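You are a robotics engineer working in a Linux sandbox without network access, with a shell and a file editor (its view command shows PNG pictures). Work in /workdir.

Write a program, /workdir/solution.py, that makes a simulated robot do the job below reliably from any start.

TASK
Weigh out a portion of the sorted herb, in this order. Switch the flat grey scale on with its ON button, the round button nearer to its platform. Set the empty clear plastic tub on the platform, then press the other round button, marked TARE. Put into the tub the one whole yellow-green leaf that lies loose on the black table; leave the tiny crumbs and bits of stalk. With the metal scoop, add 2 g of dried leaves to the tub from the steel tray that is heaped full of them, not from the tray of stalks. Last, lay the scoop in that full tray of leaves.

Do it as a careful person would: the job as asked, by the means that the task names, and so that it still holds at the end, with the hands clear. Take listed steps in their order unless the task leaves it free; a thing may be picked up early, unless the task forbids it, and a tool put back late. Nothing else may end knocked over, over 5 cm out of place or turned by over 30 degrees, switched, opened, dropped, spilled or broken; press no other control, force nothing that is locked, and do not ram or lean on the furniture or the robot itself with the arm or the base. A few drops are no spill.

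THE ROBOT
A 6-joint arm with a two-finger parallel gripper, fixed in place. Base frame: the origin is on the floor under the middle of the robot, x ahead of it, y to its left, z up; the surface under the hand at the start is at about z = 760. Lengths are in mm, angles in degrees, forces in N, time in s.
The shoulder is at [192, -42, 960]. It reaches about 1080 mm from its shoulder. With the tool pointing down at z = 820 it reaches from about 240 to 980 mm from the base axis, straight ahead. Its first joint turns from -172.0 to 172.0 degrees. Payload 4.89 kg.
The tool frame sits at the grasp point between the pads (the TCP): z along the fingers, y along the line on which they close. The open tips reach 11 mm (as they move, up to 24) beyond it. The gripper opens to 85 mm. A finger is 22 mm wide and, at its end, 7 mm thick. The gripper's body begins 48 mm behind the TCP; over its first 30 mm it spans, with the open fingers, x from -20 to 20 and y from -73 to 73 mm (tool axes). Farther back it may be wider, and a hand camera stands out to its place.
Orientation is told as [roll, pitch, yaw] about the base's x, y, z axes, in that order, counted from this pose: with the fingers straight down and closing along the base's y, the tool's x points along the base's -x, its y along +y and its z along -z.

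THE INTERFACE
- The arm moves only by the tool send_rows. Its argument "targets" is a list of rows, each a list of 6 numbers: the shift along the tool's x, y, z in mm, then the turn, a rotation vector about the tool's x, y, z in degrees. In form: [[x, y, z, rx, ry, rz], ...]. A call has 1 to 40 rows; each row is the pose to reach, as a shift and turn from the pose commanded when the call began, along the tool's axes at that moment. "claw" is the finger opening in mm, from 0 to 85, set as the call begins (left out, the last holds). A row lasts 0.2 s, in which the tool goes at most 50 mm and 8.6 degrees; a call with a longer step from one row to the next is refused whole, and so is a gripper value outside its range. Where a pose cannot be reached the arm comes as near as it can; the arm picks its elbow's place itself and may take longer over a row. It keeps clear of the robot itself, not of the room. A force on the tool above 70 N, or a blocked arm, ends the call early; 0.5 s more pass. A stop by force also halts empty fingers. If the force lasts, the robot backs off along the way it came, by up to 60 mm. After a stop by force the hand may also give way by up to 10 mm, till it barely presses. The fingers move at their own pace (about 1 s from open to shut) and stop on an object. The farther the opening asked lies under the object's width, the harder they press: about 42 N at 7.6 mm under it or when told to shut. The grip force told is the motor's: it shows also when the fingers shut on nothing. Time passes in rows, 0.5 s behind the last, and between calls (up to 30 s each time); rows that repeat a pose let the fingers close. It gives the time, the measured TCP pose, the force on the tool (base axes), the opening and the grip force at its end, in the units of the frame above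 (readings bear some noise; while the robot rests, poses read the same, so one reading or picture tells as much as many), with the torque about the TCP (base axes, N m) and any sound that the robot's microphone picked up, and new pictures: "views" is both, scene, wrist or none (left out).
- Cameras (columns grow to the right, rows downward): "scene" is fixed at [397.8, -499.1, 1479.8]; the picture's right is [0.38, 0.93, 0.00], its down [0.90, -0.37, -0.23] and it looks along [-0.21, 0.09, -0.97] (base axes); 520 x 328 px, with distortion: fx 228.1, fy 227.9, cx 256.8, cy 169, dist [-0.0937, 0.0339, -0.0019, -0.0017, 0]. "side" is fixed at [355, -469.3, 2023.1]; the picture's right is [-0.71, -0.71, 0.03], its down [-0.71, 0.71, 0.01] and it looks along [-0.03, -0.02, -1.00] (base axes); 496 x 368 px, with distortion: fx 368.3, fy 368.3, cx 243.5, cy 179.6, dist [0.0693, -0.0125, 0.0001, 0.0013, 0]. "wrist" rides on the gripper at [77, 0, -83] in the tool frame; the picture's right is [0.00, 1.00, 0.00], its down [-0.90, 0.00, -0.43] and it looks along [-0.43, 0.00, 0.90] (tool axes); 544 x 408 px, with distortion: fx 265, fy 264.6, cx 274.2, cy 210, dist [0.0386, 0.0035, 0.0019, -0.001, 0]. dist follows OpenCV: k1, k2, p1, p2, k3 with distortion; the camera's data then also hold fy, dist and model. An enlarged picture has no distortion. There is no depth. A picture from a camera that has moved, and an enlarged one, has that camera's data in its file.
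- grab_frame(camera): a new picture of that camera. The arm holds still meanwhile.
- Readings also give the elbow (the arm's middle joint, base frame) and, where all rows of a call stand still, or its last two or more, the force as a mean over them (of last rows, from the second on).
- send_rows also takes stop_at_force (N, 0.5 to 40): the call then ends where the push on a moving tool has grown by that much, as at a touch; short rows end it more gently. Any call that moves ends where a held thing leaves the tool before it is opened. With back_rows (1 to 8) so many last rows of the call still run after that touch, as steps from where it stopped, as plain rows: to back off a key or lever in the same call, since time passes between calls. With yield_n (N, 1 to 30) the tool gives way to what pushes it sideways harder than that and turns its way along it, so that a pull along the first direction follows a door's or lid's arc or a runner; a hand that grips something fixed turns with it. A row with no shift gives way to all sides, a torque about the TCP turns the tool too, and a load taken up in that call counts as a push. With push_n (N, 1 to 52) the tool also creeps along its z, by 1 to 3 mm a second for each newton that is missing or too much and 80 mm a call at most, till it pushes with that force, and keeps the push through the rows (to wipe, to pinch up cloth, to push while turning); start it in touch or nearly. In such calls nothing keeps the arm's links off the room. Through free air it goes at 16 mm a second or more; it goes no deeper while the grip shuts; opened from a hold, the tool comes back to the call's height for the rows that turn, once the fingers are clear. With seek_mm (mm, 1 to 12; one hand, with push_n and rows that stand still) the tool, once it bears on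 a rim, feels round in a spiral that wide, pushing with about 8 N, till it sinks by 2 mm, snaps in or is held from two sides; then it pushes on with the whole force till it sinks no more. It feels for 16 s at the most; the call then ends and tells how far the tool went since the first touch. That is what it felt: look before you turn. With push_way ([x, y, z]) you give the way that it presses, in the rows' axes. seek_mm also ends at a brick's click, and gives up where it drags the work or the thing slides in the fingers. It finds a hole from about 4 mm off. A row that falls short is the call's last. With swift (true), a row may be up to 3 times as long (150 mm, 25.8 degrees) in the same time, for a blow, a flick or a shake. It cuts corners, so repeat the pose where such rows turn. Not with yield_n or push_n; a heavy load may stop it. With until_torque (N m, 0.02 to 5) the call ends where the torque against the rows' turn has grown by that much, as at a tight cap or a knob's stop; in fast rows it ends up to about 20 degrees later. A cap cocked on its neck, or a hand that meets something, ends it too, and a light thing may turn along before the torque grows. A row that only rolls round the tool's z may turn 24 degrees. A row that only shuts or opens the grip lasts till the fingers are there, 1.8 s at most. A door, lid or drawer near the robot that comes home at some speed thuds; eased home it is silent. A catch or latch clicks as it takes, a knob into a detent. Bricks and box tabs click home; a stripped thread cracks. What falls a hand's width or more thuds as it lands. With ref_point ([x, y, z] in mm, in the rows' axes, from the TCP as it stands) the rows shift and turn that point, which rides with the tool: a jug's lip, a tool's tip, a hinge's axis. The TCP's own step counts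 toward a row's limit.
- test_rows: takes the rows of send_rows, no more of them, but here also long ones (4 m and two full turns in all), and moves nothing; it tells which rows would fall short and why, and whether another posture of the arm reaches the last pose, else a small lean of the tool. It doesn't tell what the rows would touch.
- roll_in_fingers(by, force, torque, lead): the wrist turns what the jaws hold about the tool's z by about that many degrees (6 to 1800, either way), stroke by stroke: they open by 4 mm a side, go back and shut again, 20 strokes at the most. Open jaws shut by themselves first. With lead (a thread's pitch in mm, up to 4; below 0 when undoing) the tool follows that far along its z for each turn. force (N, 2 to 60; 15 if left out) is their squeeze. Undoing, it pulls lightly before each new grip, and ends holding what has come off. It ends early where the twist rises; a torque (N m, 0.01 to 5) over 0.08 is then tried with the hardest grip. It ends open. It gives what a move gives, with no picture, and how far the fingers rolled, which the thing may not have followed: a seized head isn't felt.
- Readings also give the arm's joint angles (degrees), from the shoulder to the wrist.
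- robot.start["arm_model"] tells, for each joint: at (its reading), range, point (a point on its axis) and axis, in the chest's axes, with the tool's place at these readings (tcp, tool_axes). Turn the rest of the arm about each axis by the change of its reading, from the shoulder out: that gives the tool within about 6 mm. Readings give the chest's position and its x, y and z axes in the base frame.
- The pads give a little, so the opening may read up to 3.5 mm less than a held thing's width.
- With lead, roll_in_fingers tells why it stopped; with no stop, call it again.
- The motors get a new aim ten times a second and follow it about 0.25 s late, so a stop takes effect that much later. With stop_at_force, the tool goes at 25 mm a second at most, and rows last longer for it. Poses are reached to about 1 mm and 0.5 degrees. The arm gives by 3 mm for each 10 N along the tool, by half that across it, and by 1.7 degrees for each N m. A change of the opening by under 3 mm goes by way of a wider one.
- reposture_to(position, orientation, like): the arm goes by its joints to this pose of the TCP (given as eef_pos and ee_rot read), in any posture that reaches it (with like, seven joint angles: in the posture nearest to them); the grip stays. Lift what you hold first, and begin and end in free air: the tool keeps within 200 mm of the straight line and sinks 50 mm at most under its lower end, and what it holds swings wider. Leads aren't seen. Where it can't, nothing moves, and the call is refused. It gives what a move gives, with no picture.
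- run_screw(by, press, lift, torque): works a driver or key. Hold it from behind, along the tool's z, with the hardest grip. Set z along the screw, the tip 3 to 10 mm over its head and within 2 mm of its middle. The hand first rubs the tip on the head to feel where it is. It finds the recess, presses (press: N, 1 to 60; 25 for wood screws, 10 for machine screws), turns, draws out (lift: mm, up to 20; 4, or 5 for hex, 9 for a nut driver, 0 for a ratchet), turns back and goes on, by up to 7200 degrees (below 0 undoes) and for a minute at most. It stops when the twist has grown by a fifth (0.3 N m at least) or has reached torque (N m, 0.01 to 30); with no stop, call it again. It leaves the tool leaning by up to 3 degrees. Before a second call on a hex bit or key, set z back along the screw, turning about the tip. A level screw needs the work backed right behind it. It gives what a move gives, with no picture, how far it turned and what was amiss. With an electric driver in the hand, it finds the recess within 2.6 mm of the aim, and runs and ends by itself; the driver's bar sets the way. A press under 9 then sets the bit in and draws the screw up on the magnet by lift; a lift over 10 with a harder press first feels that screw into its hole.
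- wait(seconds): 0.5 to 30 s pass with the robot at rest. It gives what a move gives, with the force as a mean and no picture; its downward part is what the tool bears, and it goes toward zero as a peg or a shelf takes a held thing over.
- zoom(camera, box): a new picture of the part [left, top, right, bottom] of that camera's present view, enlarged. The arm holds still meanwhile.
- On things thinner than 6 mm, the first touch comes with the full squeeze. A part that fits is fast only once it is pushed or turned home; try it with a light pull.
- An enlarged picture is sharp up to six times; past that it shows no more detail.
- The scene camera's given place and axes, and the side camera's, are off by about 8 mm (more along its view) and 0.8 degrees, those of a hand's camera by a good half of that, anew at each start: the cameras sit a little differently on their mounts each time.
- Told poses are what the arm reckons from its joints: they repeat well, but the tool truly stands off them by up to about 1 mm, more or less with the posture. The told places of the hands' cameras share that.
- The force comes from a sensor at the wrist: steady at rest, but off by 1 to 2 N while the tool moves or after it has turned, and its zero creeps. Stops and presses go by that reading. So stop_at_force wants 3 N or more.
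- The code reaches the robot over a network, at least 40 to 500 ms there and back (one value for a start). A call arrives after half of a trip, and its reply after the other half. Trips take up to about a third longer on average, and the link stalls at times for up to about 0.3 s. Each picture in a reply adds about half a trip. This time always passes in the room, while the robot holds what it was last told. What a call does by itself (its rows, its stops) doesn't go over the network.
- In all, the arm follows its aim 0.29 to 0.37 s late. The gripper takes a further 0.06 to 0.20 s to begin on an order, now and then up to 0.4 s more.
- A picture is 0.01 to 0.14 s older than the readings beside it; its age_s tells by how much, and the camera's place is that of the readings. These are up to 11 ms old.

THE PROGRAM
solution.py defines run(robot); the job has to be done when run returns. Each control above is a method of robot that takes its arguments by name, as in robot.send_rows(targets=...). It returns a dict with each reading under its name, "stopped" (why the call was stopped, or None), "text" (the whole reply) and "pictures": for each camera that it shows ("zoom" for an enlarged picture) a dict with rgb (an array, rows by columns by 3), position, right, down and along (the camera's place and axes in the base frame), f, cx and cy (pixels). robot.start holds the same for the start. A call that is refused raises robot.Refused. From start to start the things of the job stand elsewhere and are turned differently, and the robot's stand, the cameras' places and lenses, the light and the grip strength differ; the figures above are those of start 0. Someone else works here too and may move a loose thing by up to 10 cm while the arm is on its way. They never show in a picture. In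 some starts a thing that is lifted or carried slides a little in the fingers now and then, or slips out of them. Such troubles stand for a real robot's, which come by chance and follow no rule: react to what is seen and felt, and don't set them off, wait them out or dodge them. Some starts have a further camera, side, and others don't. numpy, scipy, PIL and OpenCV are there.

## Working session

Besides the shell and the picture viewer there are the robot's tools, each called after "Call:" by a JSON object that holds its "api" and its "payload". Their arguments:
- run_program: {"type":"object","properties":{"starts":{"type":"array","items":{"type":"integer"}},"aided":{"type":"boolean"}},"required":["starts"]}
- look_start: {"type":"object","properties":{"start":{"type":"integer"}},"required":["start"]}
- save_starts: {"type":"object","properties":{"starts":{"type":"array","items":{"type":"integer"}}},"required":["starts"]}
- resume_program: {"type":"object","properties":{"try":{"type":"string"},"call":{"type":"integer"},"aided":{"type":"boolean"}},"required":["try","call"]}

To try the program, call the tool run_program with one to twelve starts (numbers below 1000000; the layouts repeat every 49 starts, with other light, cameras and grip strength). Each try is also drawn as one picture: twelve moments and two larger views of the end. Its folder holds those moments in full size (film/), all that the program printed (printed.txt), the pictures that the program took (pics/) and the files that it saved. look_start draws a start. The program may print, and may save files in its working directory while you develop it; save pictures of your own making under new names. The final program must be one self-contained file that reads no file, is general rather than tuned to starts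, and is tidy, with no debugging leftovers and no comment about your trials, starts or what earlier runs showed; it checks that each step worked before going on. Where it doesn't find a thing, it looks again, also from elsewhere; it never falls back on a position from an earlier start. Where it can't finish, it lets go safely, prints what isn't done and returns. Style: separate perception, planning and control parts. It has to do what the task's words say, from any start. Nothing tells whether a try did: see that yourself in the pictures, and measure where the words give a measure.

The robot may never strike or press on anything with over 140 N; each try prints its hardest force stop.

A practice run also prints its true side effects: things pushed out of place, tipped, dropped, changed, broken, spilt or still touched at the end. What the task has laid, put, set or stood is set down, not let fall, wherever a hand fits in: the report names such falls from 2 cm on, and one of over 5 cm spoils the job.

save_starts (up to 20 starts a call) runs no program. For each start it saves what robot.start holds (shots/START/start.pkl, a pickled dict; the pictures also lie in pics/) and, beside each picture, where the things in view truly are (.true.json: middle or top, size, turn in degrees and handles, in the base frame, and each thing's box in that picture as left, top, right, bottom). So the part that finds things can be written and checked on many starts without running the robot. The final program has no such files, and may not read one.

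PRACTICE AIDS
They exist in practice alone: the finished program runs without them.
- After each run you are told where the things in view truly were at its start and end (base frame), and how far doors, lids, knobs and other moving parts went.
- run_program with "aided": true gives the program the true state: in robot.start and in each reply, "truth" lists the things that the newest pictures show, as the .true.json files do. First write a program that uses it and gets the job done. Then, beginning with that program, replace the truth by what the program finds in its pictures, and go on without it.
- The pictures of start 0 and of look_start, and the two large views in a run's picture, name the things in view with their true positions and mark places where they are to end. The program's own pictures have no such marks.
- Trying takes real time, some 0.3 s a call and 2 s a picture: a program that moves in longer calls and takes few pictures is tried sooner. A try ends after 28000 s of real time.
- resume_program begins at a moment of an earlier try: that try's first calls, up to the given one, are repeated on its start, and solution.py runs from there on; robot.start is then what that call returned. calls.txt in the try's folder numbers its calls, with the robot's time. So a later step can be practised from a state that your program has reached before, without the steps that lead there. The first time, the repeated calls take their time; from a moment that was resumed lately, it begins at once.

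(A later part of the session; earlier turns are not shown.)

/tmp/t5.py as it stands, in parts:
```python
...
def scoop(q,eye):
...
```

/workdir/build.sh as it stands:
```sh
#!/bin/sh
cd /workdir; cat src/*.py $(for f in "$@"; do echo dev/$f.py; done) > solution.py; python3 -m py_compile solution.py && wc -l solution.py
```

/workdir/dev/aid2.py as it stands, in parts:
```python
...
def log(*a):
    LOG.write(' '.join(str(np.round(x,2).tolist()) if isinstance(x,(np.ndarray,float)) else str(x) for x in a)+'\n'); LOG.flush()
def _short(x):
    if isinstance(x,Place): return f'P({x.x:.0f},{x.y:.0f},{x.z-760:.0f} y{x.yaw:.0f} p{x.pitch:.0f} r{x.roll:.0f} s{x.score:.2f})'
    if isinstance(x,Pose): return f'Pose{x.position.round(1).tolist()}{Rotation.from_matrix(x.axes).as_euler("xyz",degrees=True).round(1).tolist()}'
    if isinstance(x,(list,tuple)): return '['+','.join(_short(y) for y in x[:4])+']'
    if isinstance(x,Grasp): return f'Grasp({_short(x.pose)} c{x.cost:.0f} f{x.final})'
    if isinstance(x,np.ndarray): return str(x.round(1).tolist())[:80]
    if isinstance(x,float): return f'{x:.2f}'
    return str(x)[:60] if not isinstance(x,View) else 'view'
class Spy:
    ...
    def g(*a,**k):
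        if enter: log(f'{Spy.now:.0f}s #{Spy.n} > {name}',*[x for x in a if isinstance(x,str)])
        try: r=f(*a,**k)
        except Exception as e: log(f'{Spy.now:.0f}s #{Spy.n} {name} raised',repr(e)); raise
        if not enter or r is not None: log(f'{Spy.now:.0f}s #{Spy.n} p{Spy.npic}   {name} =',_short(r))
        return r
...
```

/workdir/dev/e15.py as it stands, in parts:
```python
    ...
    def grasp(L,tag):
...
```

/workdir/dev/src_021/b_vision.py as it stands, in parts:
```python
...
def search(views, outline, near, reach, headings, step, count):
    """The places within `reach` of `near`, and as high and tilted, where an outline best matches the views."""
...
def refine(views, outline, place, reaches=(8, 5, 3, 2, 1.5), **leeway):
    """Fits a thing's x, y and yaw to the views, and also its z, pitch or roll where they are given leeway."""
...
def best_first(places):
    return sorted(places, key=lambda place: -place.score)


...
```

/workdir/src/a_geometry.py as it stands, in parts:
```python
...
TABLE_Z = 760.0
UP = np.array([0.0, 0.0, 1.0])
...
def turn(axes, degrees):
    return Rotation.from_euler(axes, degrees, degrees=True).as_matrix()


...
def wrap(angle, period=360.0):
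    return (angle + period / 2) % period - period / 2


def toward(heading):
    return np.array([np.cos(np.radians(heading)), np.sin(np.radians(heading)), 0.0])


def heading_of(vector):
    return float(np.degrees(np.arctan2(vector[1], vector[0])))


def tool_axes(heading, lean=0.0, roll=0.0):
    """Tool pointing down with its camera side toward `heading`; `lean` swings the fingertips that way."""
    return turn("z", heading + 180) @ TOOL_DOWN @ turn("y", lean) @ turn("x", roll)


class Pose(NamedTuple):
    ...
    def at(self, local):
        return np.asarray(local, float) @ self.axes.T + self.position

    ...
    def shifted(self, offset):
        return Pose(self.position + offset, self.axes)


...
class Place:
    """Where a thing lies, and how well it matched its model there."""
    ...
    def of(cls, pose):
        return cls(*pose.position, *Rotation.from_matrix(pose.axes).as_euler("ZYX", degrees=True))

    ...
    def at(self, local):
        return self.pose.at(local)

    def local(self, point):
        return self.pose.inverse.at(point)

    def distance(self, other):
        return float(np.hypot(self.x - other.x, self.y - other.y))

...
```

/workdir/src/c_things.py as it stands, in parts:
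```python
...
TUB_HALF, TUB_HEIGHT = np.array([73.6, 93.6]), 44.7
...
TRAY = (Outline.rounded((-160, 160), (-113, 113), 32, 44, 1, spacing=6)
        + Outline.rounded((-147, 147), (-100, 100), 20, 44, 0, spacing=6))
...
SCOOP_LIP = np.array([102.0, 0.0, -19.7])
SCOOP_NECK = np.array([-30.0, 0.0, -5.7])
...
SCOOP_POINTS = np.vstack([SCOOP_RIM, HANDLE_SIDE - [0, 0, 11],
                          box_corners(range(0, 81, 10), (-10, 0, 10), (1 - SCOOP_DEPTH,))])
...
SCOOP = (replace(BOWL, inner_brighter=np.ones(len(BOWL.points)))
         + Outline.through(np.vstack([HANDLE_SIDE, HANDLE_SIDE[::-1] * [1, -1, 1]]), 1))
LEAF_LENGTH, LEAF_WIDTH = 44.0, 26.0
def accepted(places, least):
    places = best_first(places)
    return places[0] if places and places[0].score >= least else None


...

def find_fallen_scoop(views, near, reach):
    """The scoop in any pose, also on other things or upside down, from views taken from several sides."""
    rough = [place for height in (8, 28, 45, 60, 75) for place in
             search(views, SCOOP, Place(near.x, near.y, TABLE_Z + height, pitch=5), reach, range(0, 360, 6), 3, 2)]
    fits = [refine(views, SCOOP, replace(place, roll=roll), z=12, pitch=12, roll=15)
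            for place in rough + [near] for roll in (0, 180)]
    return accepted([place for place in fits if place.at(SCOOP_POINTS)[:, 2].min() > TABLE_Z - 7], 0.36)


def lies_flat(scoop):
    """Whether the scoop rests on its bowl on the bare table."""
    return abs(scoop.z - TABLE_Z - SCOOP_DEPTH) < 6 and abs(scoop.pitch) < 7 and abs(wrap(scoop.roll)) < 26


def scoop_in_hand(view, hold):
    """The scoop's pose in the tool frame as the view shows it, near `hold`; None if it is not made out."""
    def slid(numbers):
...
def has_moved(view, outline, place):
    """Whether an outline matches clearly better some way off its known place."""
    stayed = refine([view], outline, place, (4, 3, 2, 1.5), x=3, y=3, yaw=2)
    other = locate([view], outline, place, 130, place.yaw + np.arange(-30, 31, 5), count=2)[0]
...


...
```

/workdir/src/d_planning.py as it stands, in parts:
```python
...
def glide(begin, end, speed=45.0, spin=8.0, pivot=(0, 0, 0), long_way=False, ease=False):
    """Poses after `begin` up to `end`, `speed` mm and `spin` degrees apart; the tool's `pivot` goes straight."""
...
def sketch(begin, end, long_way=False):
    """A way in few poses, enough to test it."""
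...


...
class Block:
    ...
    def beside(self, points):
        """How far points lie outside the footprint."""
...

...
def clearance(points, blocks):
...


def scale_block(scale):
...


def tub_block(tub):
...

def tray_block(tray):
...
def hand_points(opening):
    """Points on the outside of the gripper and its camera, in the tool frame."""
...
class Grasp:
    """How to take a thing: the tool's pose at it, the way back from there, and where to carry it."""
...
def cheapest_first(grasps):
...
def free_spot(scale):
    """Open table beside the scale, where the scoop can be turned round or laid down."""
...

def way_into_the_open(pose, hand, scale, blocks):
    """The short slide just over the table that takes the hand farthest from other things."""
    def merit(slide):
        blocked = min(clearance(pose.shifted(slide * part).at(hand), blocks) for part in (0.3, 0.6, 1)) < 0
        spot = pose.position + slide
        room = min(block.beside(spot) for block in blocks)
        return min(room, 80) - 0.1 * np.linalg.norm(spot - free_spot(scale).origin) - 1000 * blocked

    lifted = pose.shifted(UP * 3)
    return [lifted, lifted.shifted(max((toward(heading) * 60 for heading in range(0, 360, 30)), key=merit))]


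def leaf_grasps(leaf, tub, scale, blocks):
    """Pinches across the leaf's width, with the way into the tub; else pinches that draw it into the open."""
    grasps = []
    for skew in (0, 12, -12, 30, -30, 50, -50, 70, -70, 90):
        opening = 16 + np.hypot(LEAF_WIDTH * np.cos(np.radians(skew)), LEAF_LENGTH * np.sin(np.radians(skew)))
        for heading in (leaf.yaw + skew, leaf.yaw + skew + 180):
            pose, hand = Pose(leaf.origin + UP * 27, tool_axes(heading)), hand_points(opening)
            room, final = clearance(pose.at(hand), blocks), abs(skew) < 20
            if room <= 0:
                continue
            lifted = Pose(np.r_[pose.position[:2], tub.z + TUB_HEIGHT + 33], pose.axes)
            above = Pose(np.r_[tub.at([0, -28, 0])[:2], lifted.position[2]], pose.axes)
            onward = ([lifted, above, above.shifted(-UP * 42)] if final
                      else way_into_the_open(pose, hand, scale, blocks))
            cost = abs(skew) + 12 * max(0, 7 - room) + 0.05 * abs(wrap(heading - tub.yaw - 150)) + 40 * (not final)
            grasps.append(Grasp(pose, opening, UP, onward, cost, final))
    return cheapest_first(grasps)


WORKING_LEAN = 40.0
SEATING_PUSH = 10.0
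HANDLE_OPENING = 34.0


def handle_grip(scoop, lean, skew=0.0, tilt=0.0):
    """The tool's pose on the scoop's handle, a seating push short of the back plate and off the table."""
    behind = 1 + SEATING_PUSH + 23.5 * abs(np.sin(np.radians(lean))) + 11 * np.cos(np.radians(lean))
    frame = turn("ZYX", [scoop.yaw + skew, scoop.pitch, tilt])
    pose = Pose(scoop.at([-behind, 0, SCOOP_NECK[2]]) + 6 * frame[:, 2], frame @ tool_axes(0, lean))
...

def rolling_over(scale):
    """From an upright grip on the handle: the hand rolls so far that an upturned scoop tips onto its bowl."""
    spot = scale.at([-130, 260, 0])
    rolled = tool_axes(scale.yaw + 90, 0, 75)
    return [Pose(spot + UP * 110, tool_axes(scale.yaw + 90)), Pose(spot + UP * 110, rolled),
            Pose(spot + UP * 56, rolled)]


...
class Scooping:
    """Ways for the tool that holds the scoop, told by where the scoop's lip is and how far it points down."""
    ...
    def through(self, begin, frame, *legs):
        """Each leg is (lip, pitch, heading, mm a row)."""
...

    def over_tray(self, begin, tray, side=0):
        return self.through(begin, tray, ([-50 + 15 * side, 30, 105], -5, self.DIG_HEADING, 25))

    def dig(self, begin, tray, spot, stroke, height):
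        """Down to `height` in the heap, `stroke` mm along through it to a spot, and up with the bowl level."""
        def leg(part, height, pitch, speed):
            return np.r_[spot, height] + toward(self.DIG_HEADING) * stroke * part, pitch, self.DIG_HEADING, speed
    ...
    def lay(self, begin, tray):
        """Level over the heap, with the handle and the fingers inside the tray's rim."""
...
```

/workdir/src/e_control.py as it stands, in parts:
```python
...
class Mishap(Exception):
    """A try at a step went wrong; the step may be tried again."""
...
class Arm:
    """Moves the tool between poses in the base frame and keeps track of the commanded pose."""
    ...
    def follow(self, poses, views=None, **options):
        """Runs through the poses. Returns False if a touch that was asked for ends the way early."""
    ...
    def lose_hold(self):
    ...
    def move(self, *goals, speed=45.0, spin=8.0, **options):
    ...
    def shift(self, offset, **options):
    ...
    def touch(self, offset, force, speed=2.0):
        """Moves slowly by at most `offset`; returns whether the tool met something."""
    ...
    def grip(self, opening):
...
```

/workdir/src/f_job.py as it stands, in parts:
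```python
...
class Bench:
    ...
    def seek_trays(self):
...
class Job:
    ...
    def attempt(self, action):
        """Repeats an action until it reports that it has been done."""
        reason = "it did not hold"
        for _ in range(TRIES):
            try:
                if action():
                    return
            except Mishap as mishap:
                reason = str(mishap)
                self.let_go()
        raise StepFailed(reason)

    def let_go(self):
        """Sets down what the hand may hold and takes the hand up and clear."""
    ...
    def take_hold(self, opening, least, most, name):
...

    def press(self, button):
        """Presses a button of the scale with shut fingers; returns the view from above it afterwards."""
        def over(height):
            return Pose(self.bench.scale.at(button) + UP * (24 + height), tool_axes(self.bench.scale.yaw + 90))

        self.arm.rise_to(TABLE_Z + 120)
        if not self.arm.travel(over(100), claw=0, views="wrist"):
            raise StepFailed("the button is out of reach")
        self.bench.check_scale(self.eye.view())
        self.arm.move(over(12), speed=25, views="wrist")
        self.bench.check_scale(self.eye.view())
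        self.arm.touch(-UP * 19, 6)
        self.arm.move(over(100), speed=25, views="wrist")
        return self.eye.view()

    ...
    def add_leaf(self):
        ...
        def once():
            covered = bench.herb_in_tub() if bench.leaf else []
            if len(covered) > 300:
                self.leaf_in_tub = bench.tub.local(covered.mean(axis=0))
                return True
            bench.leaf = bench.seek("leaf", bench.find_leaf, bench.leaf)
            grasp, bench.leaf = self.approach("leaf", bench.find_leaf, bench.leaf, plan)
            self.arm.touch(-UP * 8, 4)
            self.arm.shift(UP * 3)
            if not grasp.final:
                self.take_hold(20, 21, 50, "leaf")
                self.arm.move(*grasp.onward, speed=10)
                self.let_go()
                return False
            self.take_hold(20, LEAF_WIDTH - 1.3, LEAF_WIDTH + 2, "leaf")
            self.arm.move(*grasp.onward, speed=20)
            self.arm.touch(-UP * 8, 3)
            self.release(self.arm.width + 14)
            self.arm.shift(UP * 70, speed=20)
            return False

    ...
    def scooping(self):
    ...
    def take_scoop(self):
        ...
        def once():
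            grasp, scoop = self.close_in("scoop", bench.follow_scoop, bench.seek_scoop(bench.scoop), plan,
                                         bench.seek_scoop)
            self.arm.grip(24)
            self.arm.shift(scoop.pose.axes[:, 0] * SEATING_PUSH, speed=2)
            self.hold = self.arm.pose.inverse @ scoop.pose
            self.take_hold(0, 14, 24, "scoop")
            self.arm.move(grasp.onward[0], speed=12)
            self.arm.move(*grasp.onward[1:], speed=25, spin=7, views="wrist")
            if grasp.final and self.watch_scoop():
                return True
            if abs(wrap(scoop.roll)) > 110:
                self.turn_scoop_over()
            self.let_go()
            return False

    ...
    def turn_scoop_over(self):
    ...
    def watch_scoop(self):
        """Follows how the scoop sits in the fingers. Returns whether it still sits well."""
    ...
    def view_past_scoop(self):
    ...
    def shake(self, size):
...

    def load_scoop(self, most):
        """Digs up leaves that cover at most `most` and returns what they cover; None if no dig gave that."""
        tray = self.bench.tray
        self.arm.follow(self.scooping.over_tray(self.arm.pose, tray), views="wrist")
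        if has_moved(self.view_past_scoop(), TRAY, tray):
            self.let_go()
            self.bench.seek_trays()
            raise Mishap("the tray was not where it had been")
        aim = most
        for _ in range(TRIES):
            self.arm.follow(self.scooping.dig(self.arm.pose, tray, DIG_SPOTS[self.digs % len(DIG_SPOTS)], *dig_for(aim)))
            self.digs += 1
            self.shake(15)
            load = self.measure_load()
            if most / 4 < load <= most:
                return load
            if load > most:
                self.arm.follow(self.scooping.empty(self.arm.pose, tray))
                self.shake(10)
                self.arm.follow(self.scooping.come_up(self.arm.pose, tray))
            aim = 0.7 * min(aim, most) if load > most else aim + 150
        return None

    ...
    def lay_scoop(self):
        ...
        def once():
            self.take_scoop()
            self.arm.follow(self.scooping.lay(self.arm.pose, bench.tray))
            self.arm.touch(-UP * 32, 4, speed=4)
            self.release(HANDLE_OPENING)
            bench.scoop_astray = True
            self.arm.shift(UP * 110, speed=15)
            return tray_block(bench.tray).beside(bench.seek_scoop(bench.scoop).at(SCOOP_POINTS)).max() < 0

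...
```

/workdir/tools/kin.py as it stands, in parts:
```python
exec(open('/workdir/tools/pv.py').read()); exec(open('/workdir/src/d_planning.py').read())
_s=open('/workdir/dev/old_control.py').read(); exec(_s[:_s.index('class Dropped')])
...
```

```bash
cd /workdir && cp -r src dev/src_024 && python3 - <<'E'
import re
def sub(f,a,b):
    s=open(f).read(); assert s.count(a)==1,(f,a[:50],s.count(a)); open(f,'w').write(s.replace(a,b))
def between(f,a,b,new):
    s=open(f).read(); i=s.index(a); j=s.index(b,i); open(f,'w').write(s[:i]+new+s[j:])
c='src/c_things.py'; d='src/d_planning.py'; j='src/f_job.py'
between(c,'def find_fallen_scoop','def lies_flat','''def find_fallen_scoop(views, near, reach):
    """The scoop in any pose, also on other things or upside down, from views taken from several sides."""
    def both_ways_up(places):
        return [refine(views, SCOOP, replace(place, roll=roll), z=12, pitch=12, roll=15)
                for place in places for roll in (0, 180)]

    fits = both_ways_up([near] + [
        place for height in (8, 28, 45, 60, 75)
        for place in search(views, SCOOP, Place(near.x, near.y, TABLE_Z + height, pitch=5), reach, range(0, 360, 6), 3, 2)])
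    best = best_first(fits)[0]
    fits += both_ways_up(Place(*best.at([along, 0, 0]) + UP * up, best.yaw, best.pitch / 2)
                         for along in (-7, 0, 7) for up in (-7, 7))
    return accepted([place for place in fits if place.at(SCOOP_POINTS)[:, 2].min() > TABLE_Z - 7], 0.36)


''')
between(d,'def way_into_the_open','WORKING_LEAN = 40.0','''def way_into_the_open(pose, hand, scale, blocks):
    """The short slide over the table that takes the hand farthest from other things."""
    def merit(slide):
        blocked = min(clearance(pose.shifted(slide * part).at(hand), blocks) for part in (0.3, 0.6, 1)) < 0
        spot = pose.position + slide
        room = min(block.beside(spot) for block in blocks)
        return min(room, 80) - 0.1 * np.linalg.norm(spot - free_spot(scale).origin) - 1000 * blocked

    return max((toward(heading) * 55 for heading in range(0, 360, 30)), key=merit)


def leaf_opening(skew):
    return 16 + np.hypot(LEAF_WIDTH * np.cos(np.radians(skew)), LEAF_LENGTH * np.sin(np.radians(skew)))


def leaf_pinches(leaf, tub, blocks):
    """Pinches across the leaf's width, each with the way into the tub."""
    for skew in (0, 12, -12, 180, 192, 168):
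        pose = Pose(leaf.origin + UP * 27, tool_axes(leaf.yaw + skew))
        room = clearance(pose.at(hand_points(leaf_opening(skew))), blocks)
        if room > 2:
            lifted = Pose(np.r_[pose.position[:2], tub.z + TUB_HEIGHT + 31], pose.axes)
            above = Pose(np.r_[tub.at([0, -28, 0])[:2], lifted.position[2]], pose.axes)
            cost = abs(wrap(skew, 180)) + 12 * max(0, 7 - room) + 0.05 * abs(wrap(leaf.yaw + skew - tub.yaw - 150))
            yield Grasp(pose, leaf_opening(skew), UP, [lifted, above, above.shifted(-UP * 40)], cost)


def leaf_drags(leaf, scale, blocks):
    """Places for the fingertips on a leaf that has no room for a pinch, each with a slide into the open."""
    for skew in range(0, 360, 15):
        for lean in (0, 12, -12):
            axes = tool_axes(leaf.yaw + skew, lean)
            pose = Pose(leaf.origin + UP * 14 - axes[:, 2] * 24, axes)
            room = clearance(pose.shifted(-UP * 6).at(hand_points(leaf_opening(skew))), blocks)
            if room > 0:
                slide = way_into_the_open(pose.shifted(-UP * 6), hand_points(0), scale, blocks)
                cost = 50 + abs(lean) + 6 * max(0, 10 - room) + 0.1 * abs(wrap(leaf.yaw + skew - scale.yaw - 150))
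                yield Grasp(pose, leaf_opening(skew), -axes[:, 2], [pose.shifted(slide)], cost, final=False)


def leaf_grasps(leaf, tub, scale, blocks):
    return cheapest_first([*leaf_pinches(leaf, tub, blocks), *leaf_drags(leaf, scale, blocks)])


''')
between(d,'HANDLE_OPENING = 34.0','def rolling_over','''HANDLE_OPENING, BOWL_OPENING = 34.0, 78.0


def off_the_table(pose, opening):
    too_low = TABLE_Z + 2 - pose.at(hand_points(opening))[:, 2].min()
    return pose.shifted(UP * max(too_low, 0))


def handle_grip(scoop, lean, skew=0.0, tilt=0.0, raised=0.0):
    """The tool's pose on the scoop's handle, a seating push short of the back plate."""
    behind = 1 + SEATING_PUSH + 23.5 * abs(np.sin(np.radians(lean))) + 11 * np.cos(np.radians(lean))
    frame = turn("ZYX", [scoop.yaw + skew, scoop.pitch, tilt])
    spot = scoop.at([-behind, 0, SCOOP_NECK[2]]) + (6 + raised) * frame[:, 2]
    return off_the_table(Pose(spot, frame @ tool_axes(0, lean)), HANDLE_OPENING)


def bowl_grip(scoop, along, about):
    """The tool's pose across the two rims of the scoop's bowl."""
    frame = turn("ZYX", [scoop.yaw, scoop.pitch, wrap(scoop.roll, 180)])
    return off_the_table(Pose(scoop.at([along, 0, 0]) + 7 * frame[:, 2], frame @ tool_axes(about)), BOWL_OPENING)


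def scoop_grips(scoop):
    """Each grip is (pose, opening, cost). Only the leaning grip on the handle, which costs least, can dig."""
    upturned = abs(wrap(scoop.roll)) > 90
    for skew in (0, 6, -6, 12, -12):
        if lies_flat(scoop):
            yield handle_grip(scoop, WORKING_LEAN, skew), HANDLE_OPENING, 3 * abs(skew)
        for lean, tilt, cost in ((0, 0, 200), (0, 20, 250), (0, -20, 250), (-20, 0, 300)):
            for raised in (0, 6, 12):
                yield handle_grip(scoop, lean, skew, tilt, raised), HANDLE_OPENING, cost + 3 * abs(skew) + 12 * raised
    if abs(wrap(scoop.roll, 180)) < 45:
        for along, cost in ((24, 0), (40, 20), (10, 30)):
            for about in (0, 180):
                yield bowl_grip(scoop, along, about), BOWL_OPENING, (330 if upturned else 150) + cost + about / 4


def scoop_grasps(scoop, scale, blocks):
    """Grips on the scoop, each with the way to open table: the one to work with, else one to move it first."""
    def stays_over_bench(pose):
        wrist = pose.at([0, 0, -300])
        from_scale = np.linalg.norm(scale.local(wrist)[:2])
        return from_scale < max(460, scoop.distance(scale) + 60) and np.hypot(*wrist[:2]) > 300

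    solids = [replace(block, wall=np.inf) for block in blocks]
    grasps = []
    for pose, opening, cost in scoop_grips(scoop):
        room = clearance(pose.at(hand_points(opening)), blocks)
        if room <= 0:
            continue
        flat = replace(scoop, pitch=0, roll=0)
        parked = free_spot(scale).pose @ flat.pose.inverse @ pose
        held = np.vstack([(pose.inverse @ scoop.pose).at(SCOOP_POINTS), hand_points(opening - 14)])
        for long_way in (False, True):
            for lift in (25, 50, 85):
                lifted = pose.shifted(UP * lift)
                above = parked.shifted(UP * (lift + max(pose.position[2] - parked.position[2], 0)))
                way = glide(lifted, above, 30, 12, long_way=long_way)
                if lift == 85 or min(clearance(step.at(held), solids) for step in [lifted] + way) > 12:
                    break
            if all(stays_over_bench(step) for step in [lifted] + way):
                grasps.append(Grasp(pose, opening, UP, [lifted] + sketch(lifted, above, long_way),
                                    cost + 30 * max(0, 7 - room) + 10 * long_way, final=cost < 100))
    return cheapest_first(grasps)


''')
sub(d,'''    def over_tray(self, begin, tray, side=0):
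        return self.through(begin, tray, ([-50 + 15 * side, 30, 105], -5, self.DIG_HEADING, 25))
''','''    def over_tray(self, begin, tray, side=0):
        """To the place above the heap; from low down, first straight up to above the tray's rim."""
        lip = tray.local(begin.at(self.lip))
        rising = [(np.r_[lip[:2], 75], -5, heading_of(begin.axes[:, 0]) - tray.yaw, 20)] * bool(lip[2] < 60)
        return self.through(begin, tray, *rising, ([-50 + 15 * side, 30, 105], -5, self.DIG_HEADING, 25))
''')
between(j,'''            self.arm.touch(-UP * 8, 4)
            self.arm.shift(UP * 3)''','''            self.take_hold(20, LEAF_WIDTH - 1.3''','''            if not grasp.final:
                self.drag(grasp.onward[-1].position - grasp.pose.position)
                return False
            self.arm.touch(-UP * 8, 4)
            self.arm.shift(UP * 3)
''')
sub(j,'''    def press(self, button):''','''    def drag(self, slide):
        """Draws what lies under the fingertips over the table."""
        self.arm.grip(0)
        if self.arm.touch(-UP * 16, 3):
            self.arm.shift(slide, speed=5, push_n=4, push_way=list(-UP @ self.arm.pose.axes))
        self.arm.shift(-self.arm.pose.axes[:, 2] * 70, speed=15)

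    def press(self, button):''')
between(j,'''            self.arm.grip(24)
            self.arm.shift(scoop.pose''','''            self.let_go()
            return False

        if self.hold is None:''','''            by_handle = grasp.opening == HANDLE_OPENING
            if by_handle:
                self.arm.grip(24)
                self.arm.shift(scoop.pose.axes[:, 0] * SEATING_PUSH, speed=2)
            self.hold = self.arm.pose.inverse @ scoop.pose
            self.take_hold(0, *((12, 24) if by_handle else (50, 66)), "scoop")
            self.arm.move(grasp.onward[0], speed=12)
            if tray_block(bench.tray).beside(scoop.at(SCOOP_LIP)) < -20:
                self.shake(12)
            self.arm.move(*grasp.onward[1:], speed=25, spin=7, views="wrist")
            if grasp.final and self.watch_scoop():
                return True
            if by_handle and abs(wrap(scoop.roll)) > 110:
                self.turn_scoop_over()
''')
between(j,'''    def load_scoop(self, most):''','''        aim = most''','''    def reach_tray(self):
        """Brings the held scoop over the tray of leaves and returns that tray."""
        self.arm.follow(self.scooping.over_tray(self.arm.pose, self.bench.tray), views="wrist")
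        self.watch_scoop()
        if has_moved(self.view_past_scoop(), TRAY, self.bench.tray):
            self.let_go()
            self.bench.seek_trays()
            raise Mishap("the tray was not where it had been")
        return self.bench.tray

    def load_scoop(self, most):
        """Digs up leaves that cover at most `most` and returns what they cover; None if no dig gave that."""
        tray = self.reach_tray()
''')
sub(j,'''            self.arm.follow(self.scooping.lay(self.arm.pose, bench.tray))
''','''            tray = self.reach_tray()
            self.arm.follow(self.scooping.lay(self.arm.pose, tray))
''')
E
cat > dev/inj.py <<'E'
_fo=Arm.follow; INJ=dict(left=3,rng=None,due=None)
def _follow(s,poses,views=None,**o):
    j=JOB[0]
    if INJ['rng'] is None:
        INJ['rng']=np.random.default_rng(int(j.start['pictures']['wrist']['rgb'].sum())+SEED); INJ['due']=int(INJ['rng'].uniform(20,230))
    if s.holding and j.hold and 'claw' not in o and INJ['left']>0 and INJ.get('on',0)+(Scooping(j.hold).lean>25)>0:
        k=INJ['due']; INJ['due']-=len(poses)
        if k<len(poses):
            INJ['left']-=1; INJ['due']=int(INJ['rng'].uniform(20,230))
            if k>0 and not _fo(s,poses[:k],**o): return False
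            w=s.width; lip=j.bench.scale.local(s.pose.at(Scooping(j.hold).lip)); log('INJECT',lip,_short(Place.of(s.pose@j.hold))); SUM.append('DROP%s'%lip.round().astype(int).tolist())
            _fo(s,poses[max(k,0):max(k,0)+3],claw=min(85,w+25),**{a:b for a,b in o.items() if a=='swift'}); _fo(s,[s.pose]*2,claw=0)
            s.lose_hold()
    return _fo(s,poses,views,**o)
Arm.follow=_follow
SEED=0
E
./build.sh aid2 r3 inj; cat > /tmp/b.py <<'E'
exec(open('/workdir/tools/pv.py').read()); exec(open('/workdir/src/d_planning.py').read())
S=Place(683,-250,760,0); bl=[scale_block(S),tray_block(Place(943,44)),tray_block(Place(966,-186)),tub_block(Place(683,-250,781))]
t=time.time(); G=scoop_grasps(Place(852,-26,815,67,11,-1),S,bl); print(time.time()-t,[(g.opening,round(g.cost),g.final,round(g.onward[0].position[2]-g.pose.position[2])) for g in G[:12]])
t=time.time(); G=scoop_grasps(Place(600,26,787.5,67,0,13),S,bl); print(time.time()-t,[(g.opening,round(g.cost),g.final) for g in G[:12]])
for L in ((-53.7,114.6,-11),(-53,102,-11),(24,123,18),(-108,116,15)):
    t=time.time(); G=leaf_grasps(Place(*S.at([L[0],L[1],0]),L[2]),Place(683,-250,781),S,bl); print(time.time()-t,[(round(g.opening),round(g.cost),g.final,round(heading_of(g.pose.axes[:,0])),(g.onward[-1].position-g.pose.position).round()) for g in G[:3]])
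E
python3 /tmp/b.py
```

```text
1851 solution.py
0.8369224071502686 [(78.0, 150, False, 50), (78.0, 160, False, 50), (78.0, 170, False, 50), (78.0, 180, False, 50), (78.0, 195, False, 50), (78.0, 205, False, 50), (78.0, 215, False, 50), (78.0, 225, False, 50), (78.0, 265, False, 50), (78.0, 275, False, 50), (78.0, 310, False, 50), (78.0, 320, False, 50)]
1.3957889080047607 [(34.0, 0, True), (34.0, 10, True), (34.0, 18, True), (34.0, 18, True), (34.0, 28, True), (34.0, 28, True), (34.0, 36, True), (34.0, 36, True), (34.0, 46, True), (34.0, 46, True), (78.0, 150, False), (78.0, 160, False)]
0.31789445877075195 [(59, 68, False, 94, array([ 0., 55.,  0.])), (56, 74, False, 109, array([ 0., 55.,  0.])), (59, 74, False, -86, array([ 0., 55.,  0.]))]
0.10299134254455566 []
0.31185030937194824 [(59, 68, False, 93, array([-28.,  48.,   0.])), (56, 69, False, 78, array([-28.,  48.,   0.])), (59, 69, False, 93, array([ 0., 55.,  0.]))]
0.5615403652191162 [(60, 54, False, 105, array([ 0., 55.,  0.])), (60, 64, False, -75, array([ 0., 55.,  0.])), (60, 66, False, 105, array([ 0., 55.,  0.]))]
```

```bash
cd /workdir && python3 - <<'E'
def sub(f,a,b):
    s=open(f).read(); assert s.count(a)==1,(f,a[:50],s.count(a)); open(f,'w').write(s.replace(a,b))
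d='src/d_planning.py'
sub(d,'''        for lean in (0, 12, -12):
            axes = tool_axes(leaf.yaw + skew, lean)
            pose = Pose(leaf.origin + UP * 14 - axes[:, 2] * 24, axes)
''','''        for lean, aside in ((0, 0), (12, 0), (-12, 0), (-25, 0), (-25, 10)):
            axes = tool_axes(leaf.yaw + skew, lean)
            tips = leaf.origin + toward(leaf.yaw + skew) * aside + UP * (14 + abs(lean) / 6)
            pose = Pose(tips - axes[:, 2] * 24, axes)
''')
sub(d,'''                cost = 50 + abs(lean) + 6 * max(0, 10 - room) + 0.1 * abs(wrap(leaf.yaw + skew - scale.yaw - 150))
''','''                cost = (50 + abs(lean) + 3 * aside + 6 * max(0, 10 - room)
                        + 0.1 * abs(wrap(leaf.yaw + skew - scale.yaw - 150)))
''')
E
python3 /tmp/b.py | tail -4; ./build.sh aid2 r3 inj
```

```text
0.5928637981414795 [(59, 68, False, 94, array([ 0., 55.,  0.])), (56, 74, False, 109, array([ 0., 55.,  0.])), (59, 74, False, -86, array([ 0., 55.,  0.]))]
0.24269461631774902 [(59, 122, False, 94, array([ 0., 55.,  0.])), (56, 125, False, 109, array([ 0., 55.,  0.])), (52, 164, False, 124, array([ 0., 55.,  0.]))]
0.601398229598999 [(59, 68, False, 93, array([-28.,  48.,   0.])), (56, 69, False, 78, array([-28.,  48.,   0.])), (59, 69, False, 93, array([ 0., 55.,  0.]))]
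0.9308748245239258 [(60, 54, False, 105, array([ 0., 55.,  0.])), (60, 64, False, -75, array([ 0., 55.,  0.])), (60, 66, False, 105, array([ 0., 55.,  0.]))]
1853 solution.py
```

Call:
{"api": "run_program", "payload": {"starts": [26,7,35,0,9,3], "aided": true}}

```text
start 26: the program ran to its end; ended at 364 s after 189 calls; force stops 0; side effects: none; picture: runs/025_start26/film.png
truly, at the start (base frame, mm): scale power button middle [226.0, -529.0, 777.0], slid to -0.0 (shut 0.0, open 2.0); weighing tub middle [33.0, -650.0, 782.0], turned 175.0 degrees; scale platform top [305.0, -588.0, 781.0], turned -135.0 degrees; scale tare button middle [210.0, -514.0, 777.0], slid to -0.0 (shut 0.0, open 2.0); stemmed leaf middle [348.0, -469.0, 763.0], turned 124.0 degrees; tea scoop middle [424.0, -297.0, 777.0], turned -47.0 degrees; herb tray middle [697.0, -563.0, 782.0], turned -135.0 degrees; herb tray top [697.0, -563.0, 763.0], turned -135.0 degrees
truly, at the end (base frame, mm): scale power button middle [226.0, -529.0, 777.0], slid to -0.0 (shut 0.0, open 2.0); weighing tub middle [304.0, -589.0, 803.0], turned 136.0 degrees; scale platform top [305.0, -588.0, 781.0], turned -135.0 degrees; scale tare button middle [210.0, -514.0, 777.0], slid to -0.0 (shut 0.0, open 2.0); stemmed leaf middle [348.0, -469.0, 763.0], turned 120.0 degrees; tea scoop middle [424.0, -297.0, 777.0], turned -47.0 degrees; herb tray middle [697.0, -563.0, 782.0], turned -135.0 degrees; herb tray top [697.0, -563.0, 763.0], turned -135.0 degrees; kitchen scale middle [283.0, -566.0, 770.0], turned -135.0 degrees; leaf crumb middle [332.0, -728.0, 761.0], turned -125.0 degrees; stalk end middle [425.0, -569.0, 761.0], turned 15.0 degrees; small screw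 lid middle [120.0, -884.0, 767.0], turned -135.0 degrees; stalk tray middle [552.0, -743.0, 782.0], turned -135.0 degrees
truly, parts that move: scale power button slides from 0 (shut) to 2 (open) mm: -0 at the start, -0 to 1.2 on the way, -0 at the end; scale tare button slides from 0 (shut) to 2 (open) mm: -0 at the start, -0 to 1.3 on the way, -0 at the end
Stopped: it did not hold. Not done: putting the whole leaf into the tub; adding 2 g of dried leaves; laying the scoop in the tray; checking the portion at the end.
area -638

start 7: the program ran to its end; ended at 763 s after 434 calls; force stops 0; side effects: scoop was dropped, not set down; tea scoop was let fall 11 cm into its place; picture: runs/025_start7/film.png
truly, at the start (base frame, mm): scale power button middle [584.0, -265.0, 777.0], slid to -0.0 (shut 0.0, open 2.0); weighing tub middle [524.0, -568.0, 782.0], turned -118.0 degrees; scale platform top [681.0, -250.0, 781.0], turned -90.0 degrees; scale tare button middle [562.0, -265.0, 777.0], slid to -0.0 (shut 0.0, open 2.0); stemmed leaf middle [573.0, -134.0, 763.0], turned -165.0 degrees; tea scoop middle [617.0, 23.0, 777.0], turned 150.0 degrees; herb tray middle [941.0, 44.0, 782.0], turned -90.0 degrees; herb tray top [941.0, 44.0, 763.0], turned -90.0 degrees; kitchen scale middle [650.0, -250.0, 770.0], turned -90.0 degrees
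truly, at the end (base frame, mm): scale power button middle [584.0, -265.0, 777.0], slid to -0.0 (shut 0.0, open 2.0); weighing tub middle [672.0, -321.0, 805.0], turned 177.0 degrees; scale platform top [681.0, -250.0, 781.0], turned -90.0 degrees; scale tare button middle [562.0, -265.0, 777.0], slid to -0.0 (shut 0.0, open 2.0); stemmed leaf middle [652.0, -393.0, 775.0], turned 173.0 degrees; tea scoop middle [696.0, -380.0, 808.0], turned -75.0 degrees; herb tray middle [971.0, 44.0, 782.0], turned -88.0 degrees; herb tray top [971.0, 44.0, 763.0], turned -88.0 degrees; kitchen scale middle [650.0, -250.0, 770.0], turned -90.0 degrees; leaf crumb middle [800.0, -330.0, 761.0], turned -80.0 degrees; stalk end middle [752.0, -152.0, 761.0], turned 60.0 degrees; small screw lid middle [760.0, -590.0, 767.0], turned -90.0 degrees; stalk tray middle [966.0, -186.0, 782.0], turned -90.0 degrees; open packing jar middle [825.0, -665.0, 812.0], turned -75.0 degrees; syrup pump middle [1003.0, -580.0, 924.0], slid to -0.0 (shut 0.0, open 13.0)
truly, parts that move: scale power button slides from 0 (shut) to 2 (open) mm: -0 at the start, -0 to 1.2 on the way, -0 at the end; scale tare button slides from 0 (shut) to 2 (open) mm: -0 at the start, -0 to 1.3 on the way, -0 at the end; syrup pump slides from 0 (shut) to 13 (open) mm: -0 at the start, -0 to -0 on the way, -0 at the end
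Stopped: there is no way to grip the scoop. Not done: adding 2 g of dried leaves; laying the scoop in the tray; checking the portion at the end.
DROP[198, 308, 17] 2137 =0 DROP[249, 308, 50] 897 DROP[0, 11, 90] area 111

start 35: the program ran to its end; ended at 375 s after 213 calls; force stops 0; side effects: tub tipped; scoop was dropped, not set down; tea scoop was let fall 5 cm into its place; picture: runs/025_start35/film.png
truly, at the start (base frame, mm): scale power button middle [584.0, -315.0, 777.0], slid to -0.0 (shut 0.0, open 2.0); weighing tub middle [533.0, -573.0, 782.0], turned 60.0 degrees; scale platform top [681.0, -300.0, 781.0], turned -90.0 degrees; scale tare button middle [562.0, -315.0, 777.0], slid to -0.0 (shut 0.0, open 2.0); stemmed leaf middle [705.0, -177.0, 763.0], turned 18.0 degrees; tea scoop middle [666.0, -28.0, 777.0], turned 71.0 degrees; herb tray middle [941.0, -6.0, 782.0], turned -90.0 degrees; herb tray top [941.0, -6.0, 763.0], turned -90.0 degrees; stalk end middle [739.0, -8.0, 761.0], turned -55.0 degrees; stalk end middle [752.0, -202.0, 761.0], turned 60.0 degrees; kitchen scale middle [650.0, -300.0, 770.0], turned -90.0 degrees; stalk end middle [740.0, 164.0, 761.0], turned 10.0 degrees; leaf jar middle [888.0, 241.0, 886.0], turned -78.0 degrees; stalk tray middle [966.0, -235.0, 782.0], turned -90.0 degrees
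truly, at the end (base frame, mm): scale power button middle [584.0, -315.0, 777.0], slid to -0.0 (shut 0.0, open 2.0); weighing tub middle [733.0, -283.0, 845.0], turned 6.0 degrees; scale platform top [681.0, -300.0, 781.0], turned -90.0 degrees; scale tare button middle [562.0, -315.0, 777.0], slid to -0.0 (shut 0.0, open 2.0); stemmed leaf middle [759.0, -335.0, 787.0], turned -171.0 degrees; tea scoop middle [768.0, -245.0, 805.0], turned -111.0 degrees; herb tray middle [941.0, -6.0, 782.0], turned -90.0 degrees; herb tray top [941.0, -6.0, 763.0], turned -90.0 degrees; kitchen scale middle [650.0, -300.0, 770.0], turned -90.0 degrees; leaf crumb middle [800.0, -380.0, 761.0], turned -80.0 degrees; small screw lid middle [760.0, -640.0, 767.0], turned -90.0 degrees; stalk tray middle [966.0, -235.0, 782.0], turned -90.0 degrees; open packing jar middle [825.0, -715.0, 812.0], turned -75.0 degrees; syrup pump middle [1003.0, -630.0, 924.0], slid to -0.0 (shut 0.0, open 13.0)
truly, parts that move: scale power button slides from 0 (shut) to 2 (open) mm: -0 at the start, -0 to 1.4 on the way, -0 at the end; scale tare button slides from 0 (shut) to 2 (open) mm: -0 at the start, -0 to 1.4 on the way, -0 at the end; syrup pump slides from 0 (shut) to 13 (open) mm: -0 at the start, -0 to -0 on the way, -0 at the end
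Stopped: there is no way to grip the scoop. Not done: adding 2 g of dried leaves; laying the scoop in the tray; checking the portion at the end.
1301 =0 DROP[83, 135, 111] area -633

start 0: the program ran to its end; ended at 1318 s after 826 calls; force stops 0; side effects: none; picture: runs/025_start0/film.png
truly, at the start (base frame, mm): scale power button middle [190.0, -564.0, 777.0], slid to -0.0 (shut 0.0, open 2.0); weighing tub middle [-13.0, -790.0, 782.0], turned -51.0 degrees; scale platform top [269.0, -623.0, 781.0], turned -135.0 degrees; scale tare button middle [175.0, -549.0, 777.0], slid to -0.0 (shut 0.0, open 2.0); stemmed leaf middle [353.0, -508.0, 763.0], turned -1.0 degrees; tea scoop middle [479.0, -139.0, 777.0], turned -102.0 degrees; herb tray middle [661.0, -599.0, 782.0], turned -135.0 degrees; herb tray top [661.0, -599.0, 763.0], turned -135.0 degrees; kitchen scale middle [247.0, -601.0, 770.0], turned -135.0 degrees
truly, at the end (base frame, mm): scale power button middle [190.0, -564.0, 777.0], slid to -0.0 (shut 0.0, open 2.0); weighing tub middle [349.0, -570.0, 799.0], turned -45.0 degrees; scale platform top [269.0, -623.0, 781.0], turned -135.0 degrees; scale tare button middle [175.0, -549.0, 777.0], slid to -0.0 (shut 0.0, open 2.0); stemmed leaf middle [327.0, -530.0, 780.0], turned -94.0 degrees; tea scoop middle [449.0, -383.0, 777.0], turned -136.0 degrees; herb tray middle [661.0, -599.0, 782.0], turned -135.0 degrees; herb tray top [661.0, -599.0, 763.0], turned -135.0 degrees; kitchen scale middle [247.0, -601.0, 770.0], turned -135.0 degrees; leaf crumb middle [297.0, -764.0, 761.0], turned -125.0 degrees; stalk end middle [389.0, -604.0, 761.0], turned 15.0 degrees; small screw lid middle [85.0, -919.0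, 767.0], turned -135.0 degrees; stalk tray middle [517.0, -779.0, 782.0], turned -135.0 degrees; open packing jar middle [78.0, -1018.0, 812.0], turned -120.0 degrees; syrup pump middle [264.0, -1084.0, 924.0], slid to -0.0 (shut 0.0, open 13.0)
truly, parts that move: scale power button slides from 0 (shut) to 2 (open) mm: -0 at the start, -0 to 1.3 on the way, -0 at the end; scale tare button slides from 0 (shut) to 2 (open) mm: -0 at the start, -0 to 1.2 on the way, -0 at the end; syrup pump slides from 0 (shut) to 13 (open) mm: -0 at the start, -0 to -0 on the way, -0 at the end
Stopped: the tub was not found. Not done: adding 2 g of dried leaves; laying the scoop in the tray; checking the portion at the end.
2014 DROP[-1, 10, 75] area -249

start 9: the program ran to its end; ended at 365 s after 201 calls; force stops 0; side effects: none; picture: runs/025_start9/film.png
truly, at the start (base frame, mm): scale power button middle [190.0, -564.0, 777.0], slid to -0.0 (shut 0.0, open 2.0); weighing tub middle [15.0, -675.0, 782.0], turned 72.0 degrees; scale platform top [270.0, -623.0, 781.0], turned -135.0 degrees; scale tare button middle [175.0, -549.0, 777.0], slid to -0.0 (shut 0.0, open 2.0); stemmed leaf middle [494.0, -275.0, 763.0], turned -171.0 degrees; tea scoop middle [562.0, -179.0, 777.0], turned 134.0 degrees; herb tray middle [661.0, -599.0, 782.0], turned -135.0 degrees; herb tray top [661.0, -599.0, 763.0], turned -135.0 degrees; kitchen scale middle [248.0, -601.0, 770.0], turned -135.0 degrees
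truly, at the end (base frame, mm): scale power button middle [190.0, -564.0, 777.0], slid to -0.0 (shut 0.0, open 2.0); weighing tub middle [270.0, -625.0, 803.0], turned 135.0 degrees; scale platform top [270.0, -623.0, 781.0], turned -135.0 degrees; scale tare button middle [175.0, -549.0, 777.0], slid to -0.0 (shut 0.0, open 2.0); stemmed leaf middle [399.0, -372.0, 763.0], turned 63.0 degrees; tea scoop middle [562.0, -179.0, 777.0], turned 134.0 degrees; herb tray middle [661.0, -599.0, 782.0], turned -135.0 degrees; herb tray top [661.0, -599.0, 763.0], turned -135.0 degrees; kitchen scale middle [248.0, -601.0, 770.0], turned -135.0 degrees; leaf crumb middle [297.0, -764.0, 761.0], turned -125.0 degrees; stalk end middle [389.0, -604.0, 761.0], turned 15.0 degrees; small screw lid middle [85.0, -919.0, 767.0], turned -135.0 degrees; stalk tray middle [517.0, -779.0, 782.0], turned -135.0 degrees; open packing jar middle [78.0, -1018.0, 812.0], turned -120.0 degrees; syrup pump middle [264.0, -1084.0, 924.0], slid to -0.0 (shut 0.0, open 13.0)
truly, parts that move: scale power button slides from 0 (shut) to 2 (open) mm: -0 at the start, -0 to 1.2 on the way, -0 at the end; scale tare button slides from 0 (shut) to 2 (open) mm: -0 at the start, -0 to 1.3 on the way, -0 at the end; syrup pump slides from 0 (shut) to 13 (open) mm: -0 at the start, -0 to -0 on the way, -0 at the end
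Stopped: the fingers did not get a good hold of the leaf. Not done: putting the whole leaf into the tub; adding 2 g of dried leaves; laying the scoop in the tray; checking the portion at the end.
area -638

start 3: the program ran to its end; ended at 652 s after 394 calls; force stops 0; side effects: tub tipped; scoop was dropped, not set down; tea scoop was let fall 9 cm into its place; picture: runs/025_start3/film.png
truly, at the start (base frame, mm): weighing tub middle [10.0, -629.0, 782.0], turned 127.0 degrees; scale platform top [305.0, -588.0, 781.0], turned -135.0 degrees; stemmed leaf middle [404.0, -453.0, 763.0], turned -30.0 degrees; tea scoop middle [595.0, -220.0, 777.0], turned -52.0 degrees; herb tray middle [697.0, -564.0, 782.0], turned -135.0 degrees; herb tray top [697.0, -564.0, 763.0], turned -135.0 degrees; stalk end middle [552.0, -422.0, 761.0], turned -100.0 degrees; leaf crumb middle [482.0, -539.0, 761.0], turned -85.0 degrees; leaf jar middle [834.0, -351.0, 886.0], turned -123.0 degrees; stalk end middle [424.0, -569.0, 761.0], turned 15.0 degrees; kitchen scale middle [283.0, -566.0, 770.0], turned -135.0 degrees
truly, at the end (base frame, mm): scale power button middle [225.0, -529.0, 777.0], slid to -0.0 (shut 0.0, open 2.0); weighing tub middle [218.0, -661.0, 834.0], turned 137.0 degrees; scale platform top [305.0, -588.0, 781.0], turned -135.0 degrees; scale tare button middle [210.0, -514.0, 777.0], slid to -0.0 (shut 0.0, open 2.0); stemmed leaf middle [182.0, -692.0, 772.0], turned -55.0 degrees; tea scoop middle [162.0, -692.0, 802.0], turned -149.0 degrees; herb tray middle [696.0, -563.0, 782.0], turned -135.0 degrees; herb tray top [696.0, -563.0, 763.0], turned -135.0 degrees; kitchen scale middle [283.0, -566.0, 770.0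], turned -135.0 degrees; leaf crumb middle [332.0, -728.0, 761.0], turned -125.0 degrees; stalk end middle [424.0, -569.0, 761.0], turned 15.0 degrees; small screw lid middle [120.0, -884.0, 767.0], turned -135.0 degrees; stalk tray middle [552.0, -744.0, 782.0], turned -135.0 degrees; open packing jar middle [113.0, -983.0, 812.0], turned -120.0 degrees; syrup pump middle [299.0, -1048.0, 924.0], slid to -0.0 (shut 0.0, open 13.0)
truly, parts that move: scale power button slides from 0 (shut) to 2 (open) mm: -0 at the start, -0 to 1.1 on the way, -0 at the end; scale tare button slides from 0 (shut) to 2 (open) mm: -0 at the start, -0 to 1.2 on the way, -0 at the end; syrup pump slides from 0 (shut) to 13 (open) mm: -0 at the start, -0 to -0 on the way, -0 at the end
Stopped: the fingers did not get a good hold of the scoop. Not done: adding 2 g of dried leaves; laying the scoop in the tray; checking the portion at the end.
1916 =0 DROP[224, 323, 82] 1950 303 DROP[2, 16, 99] area -638
```

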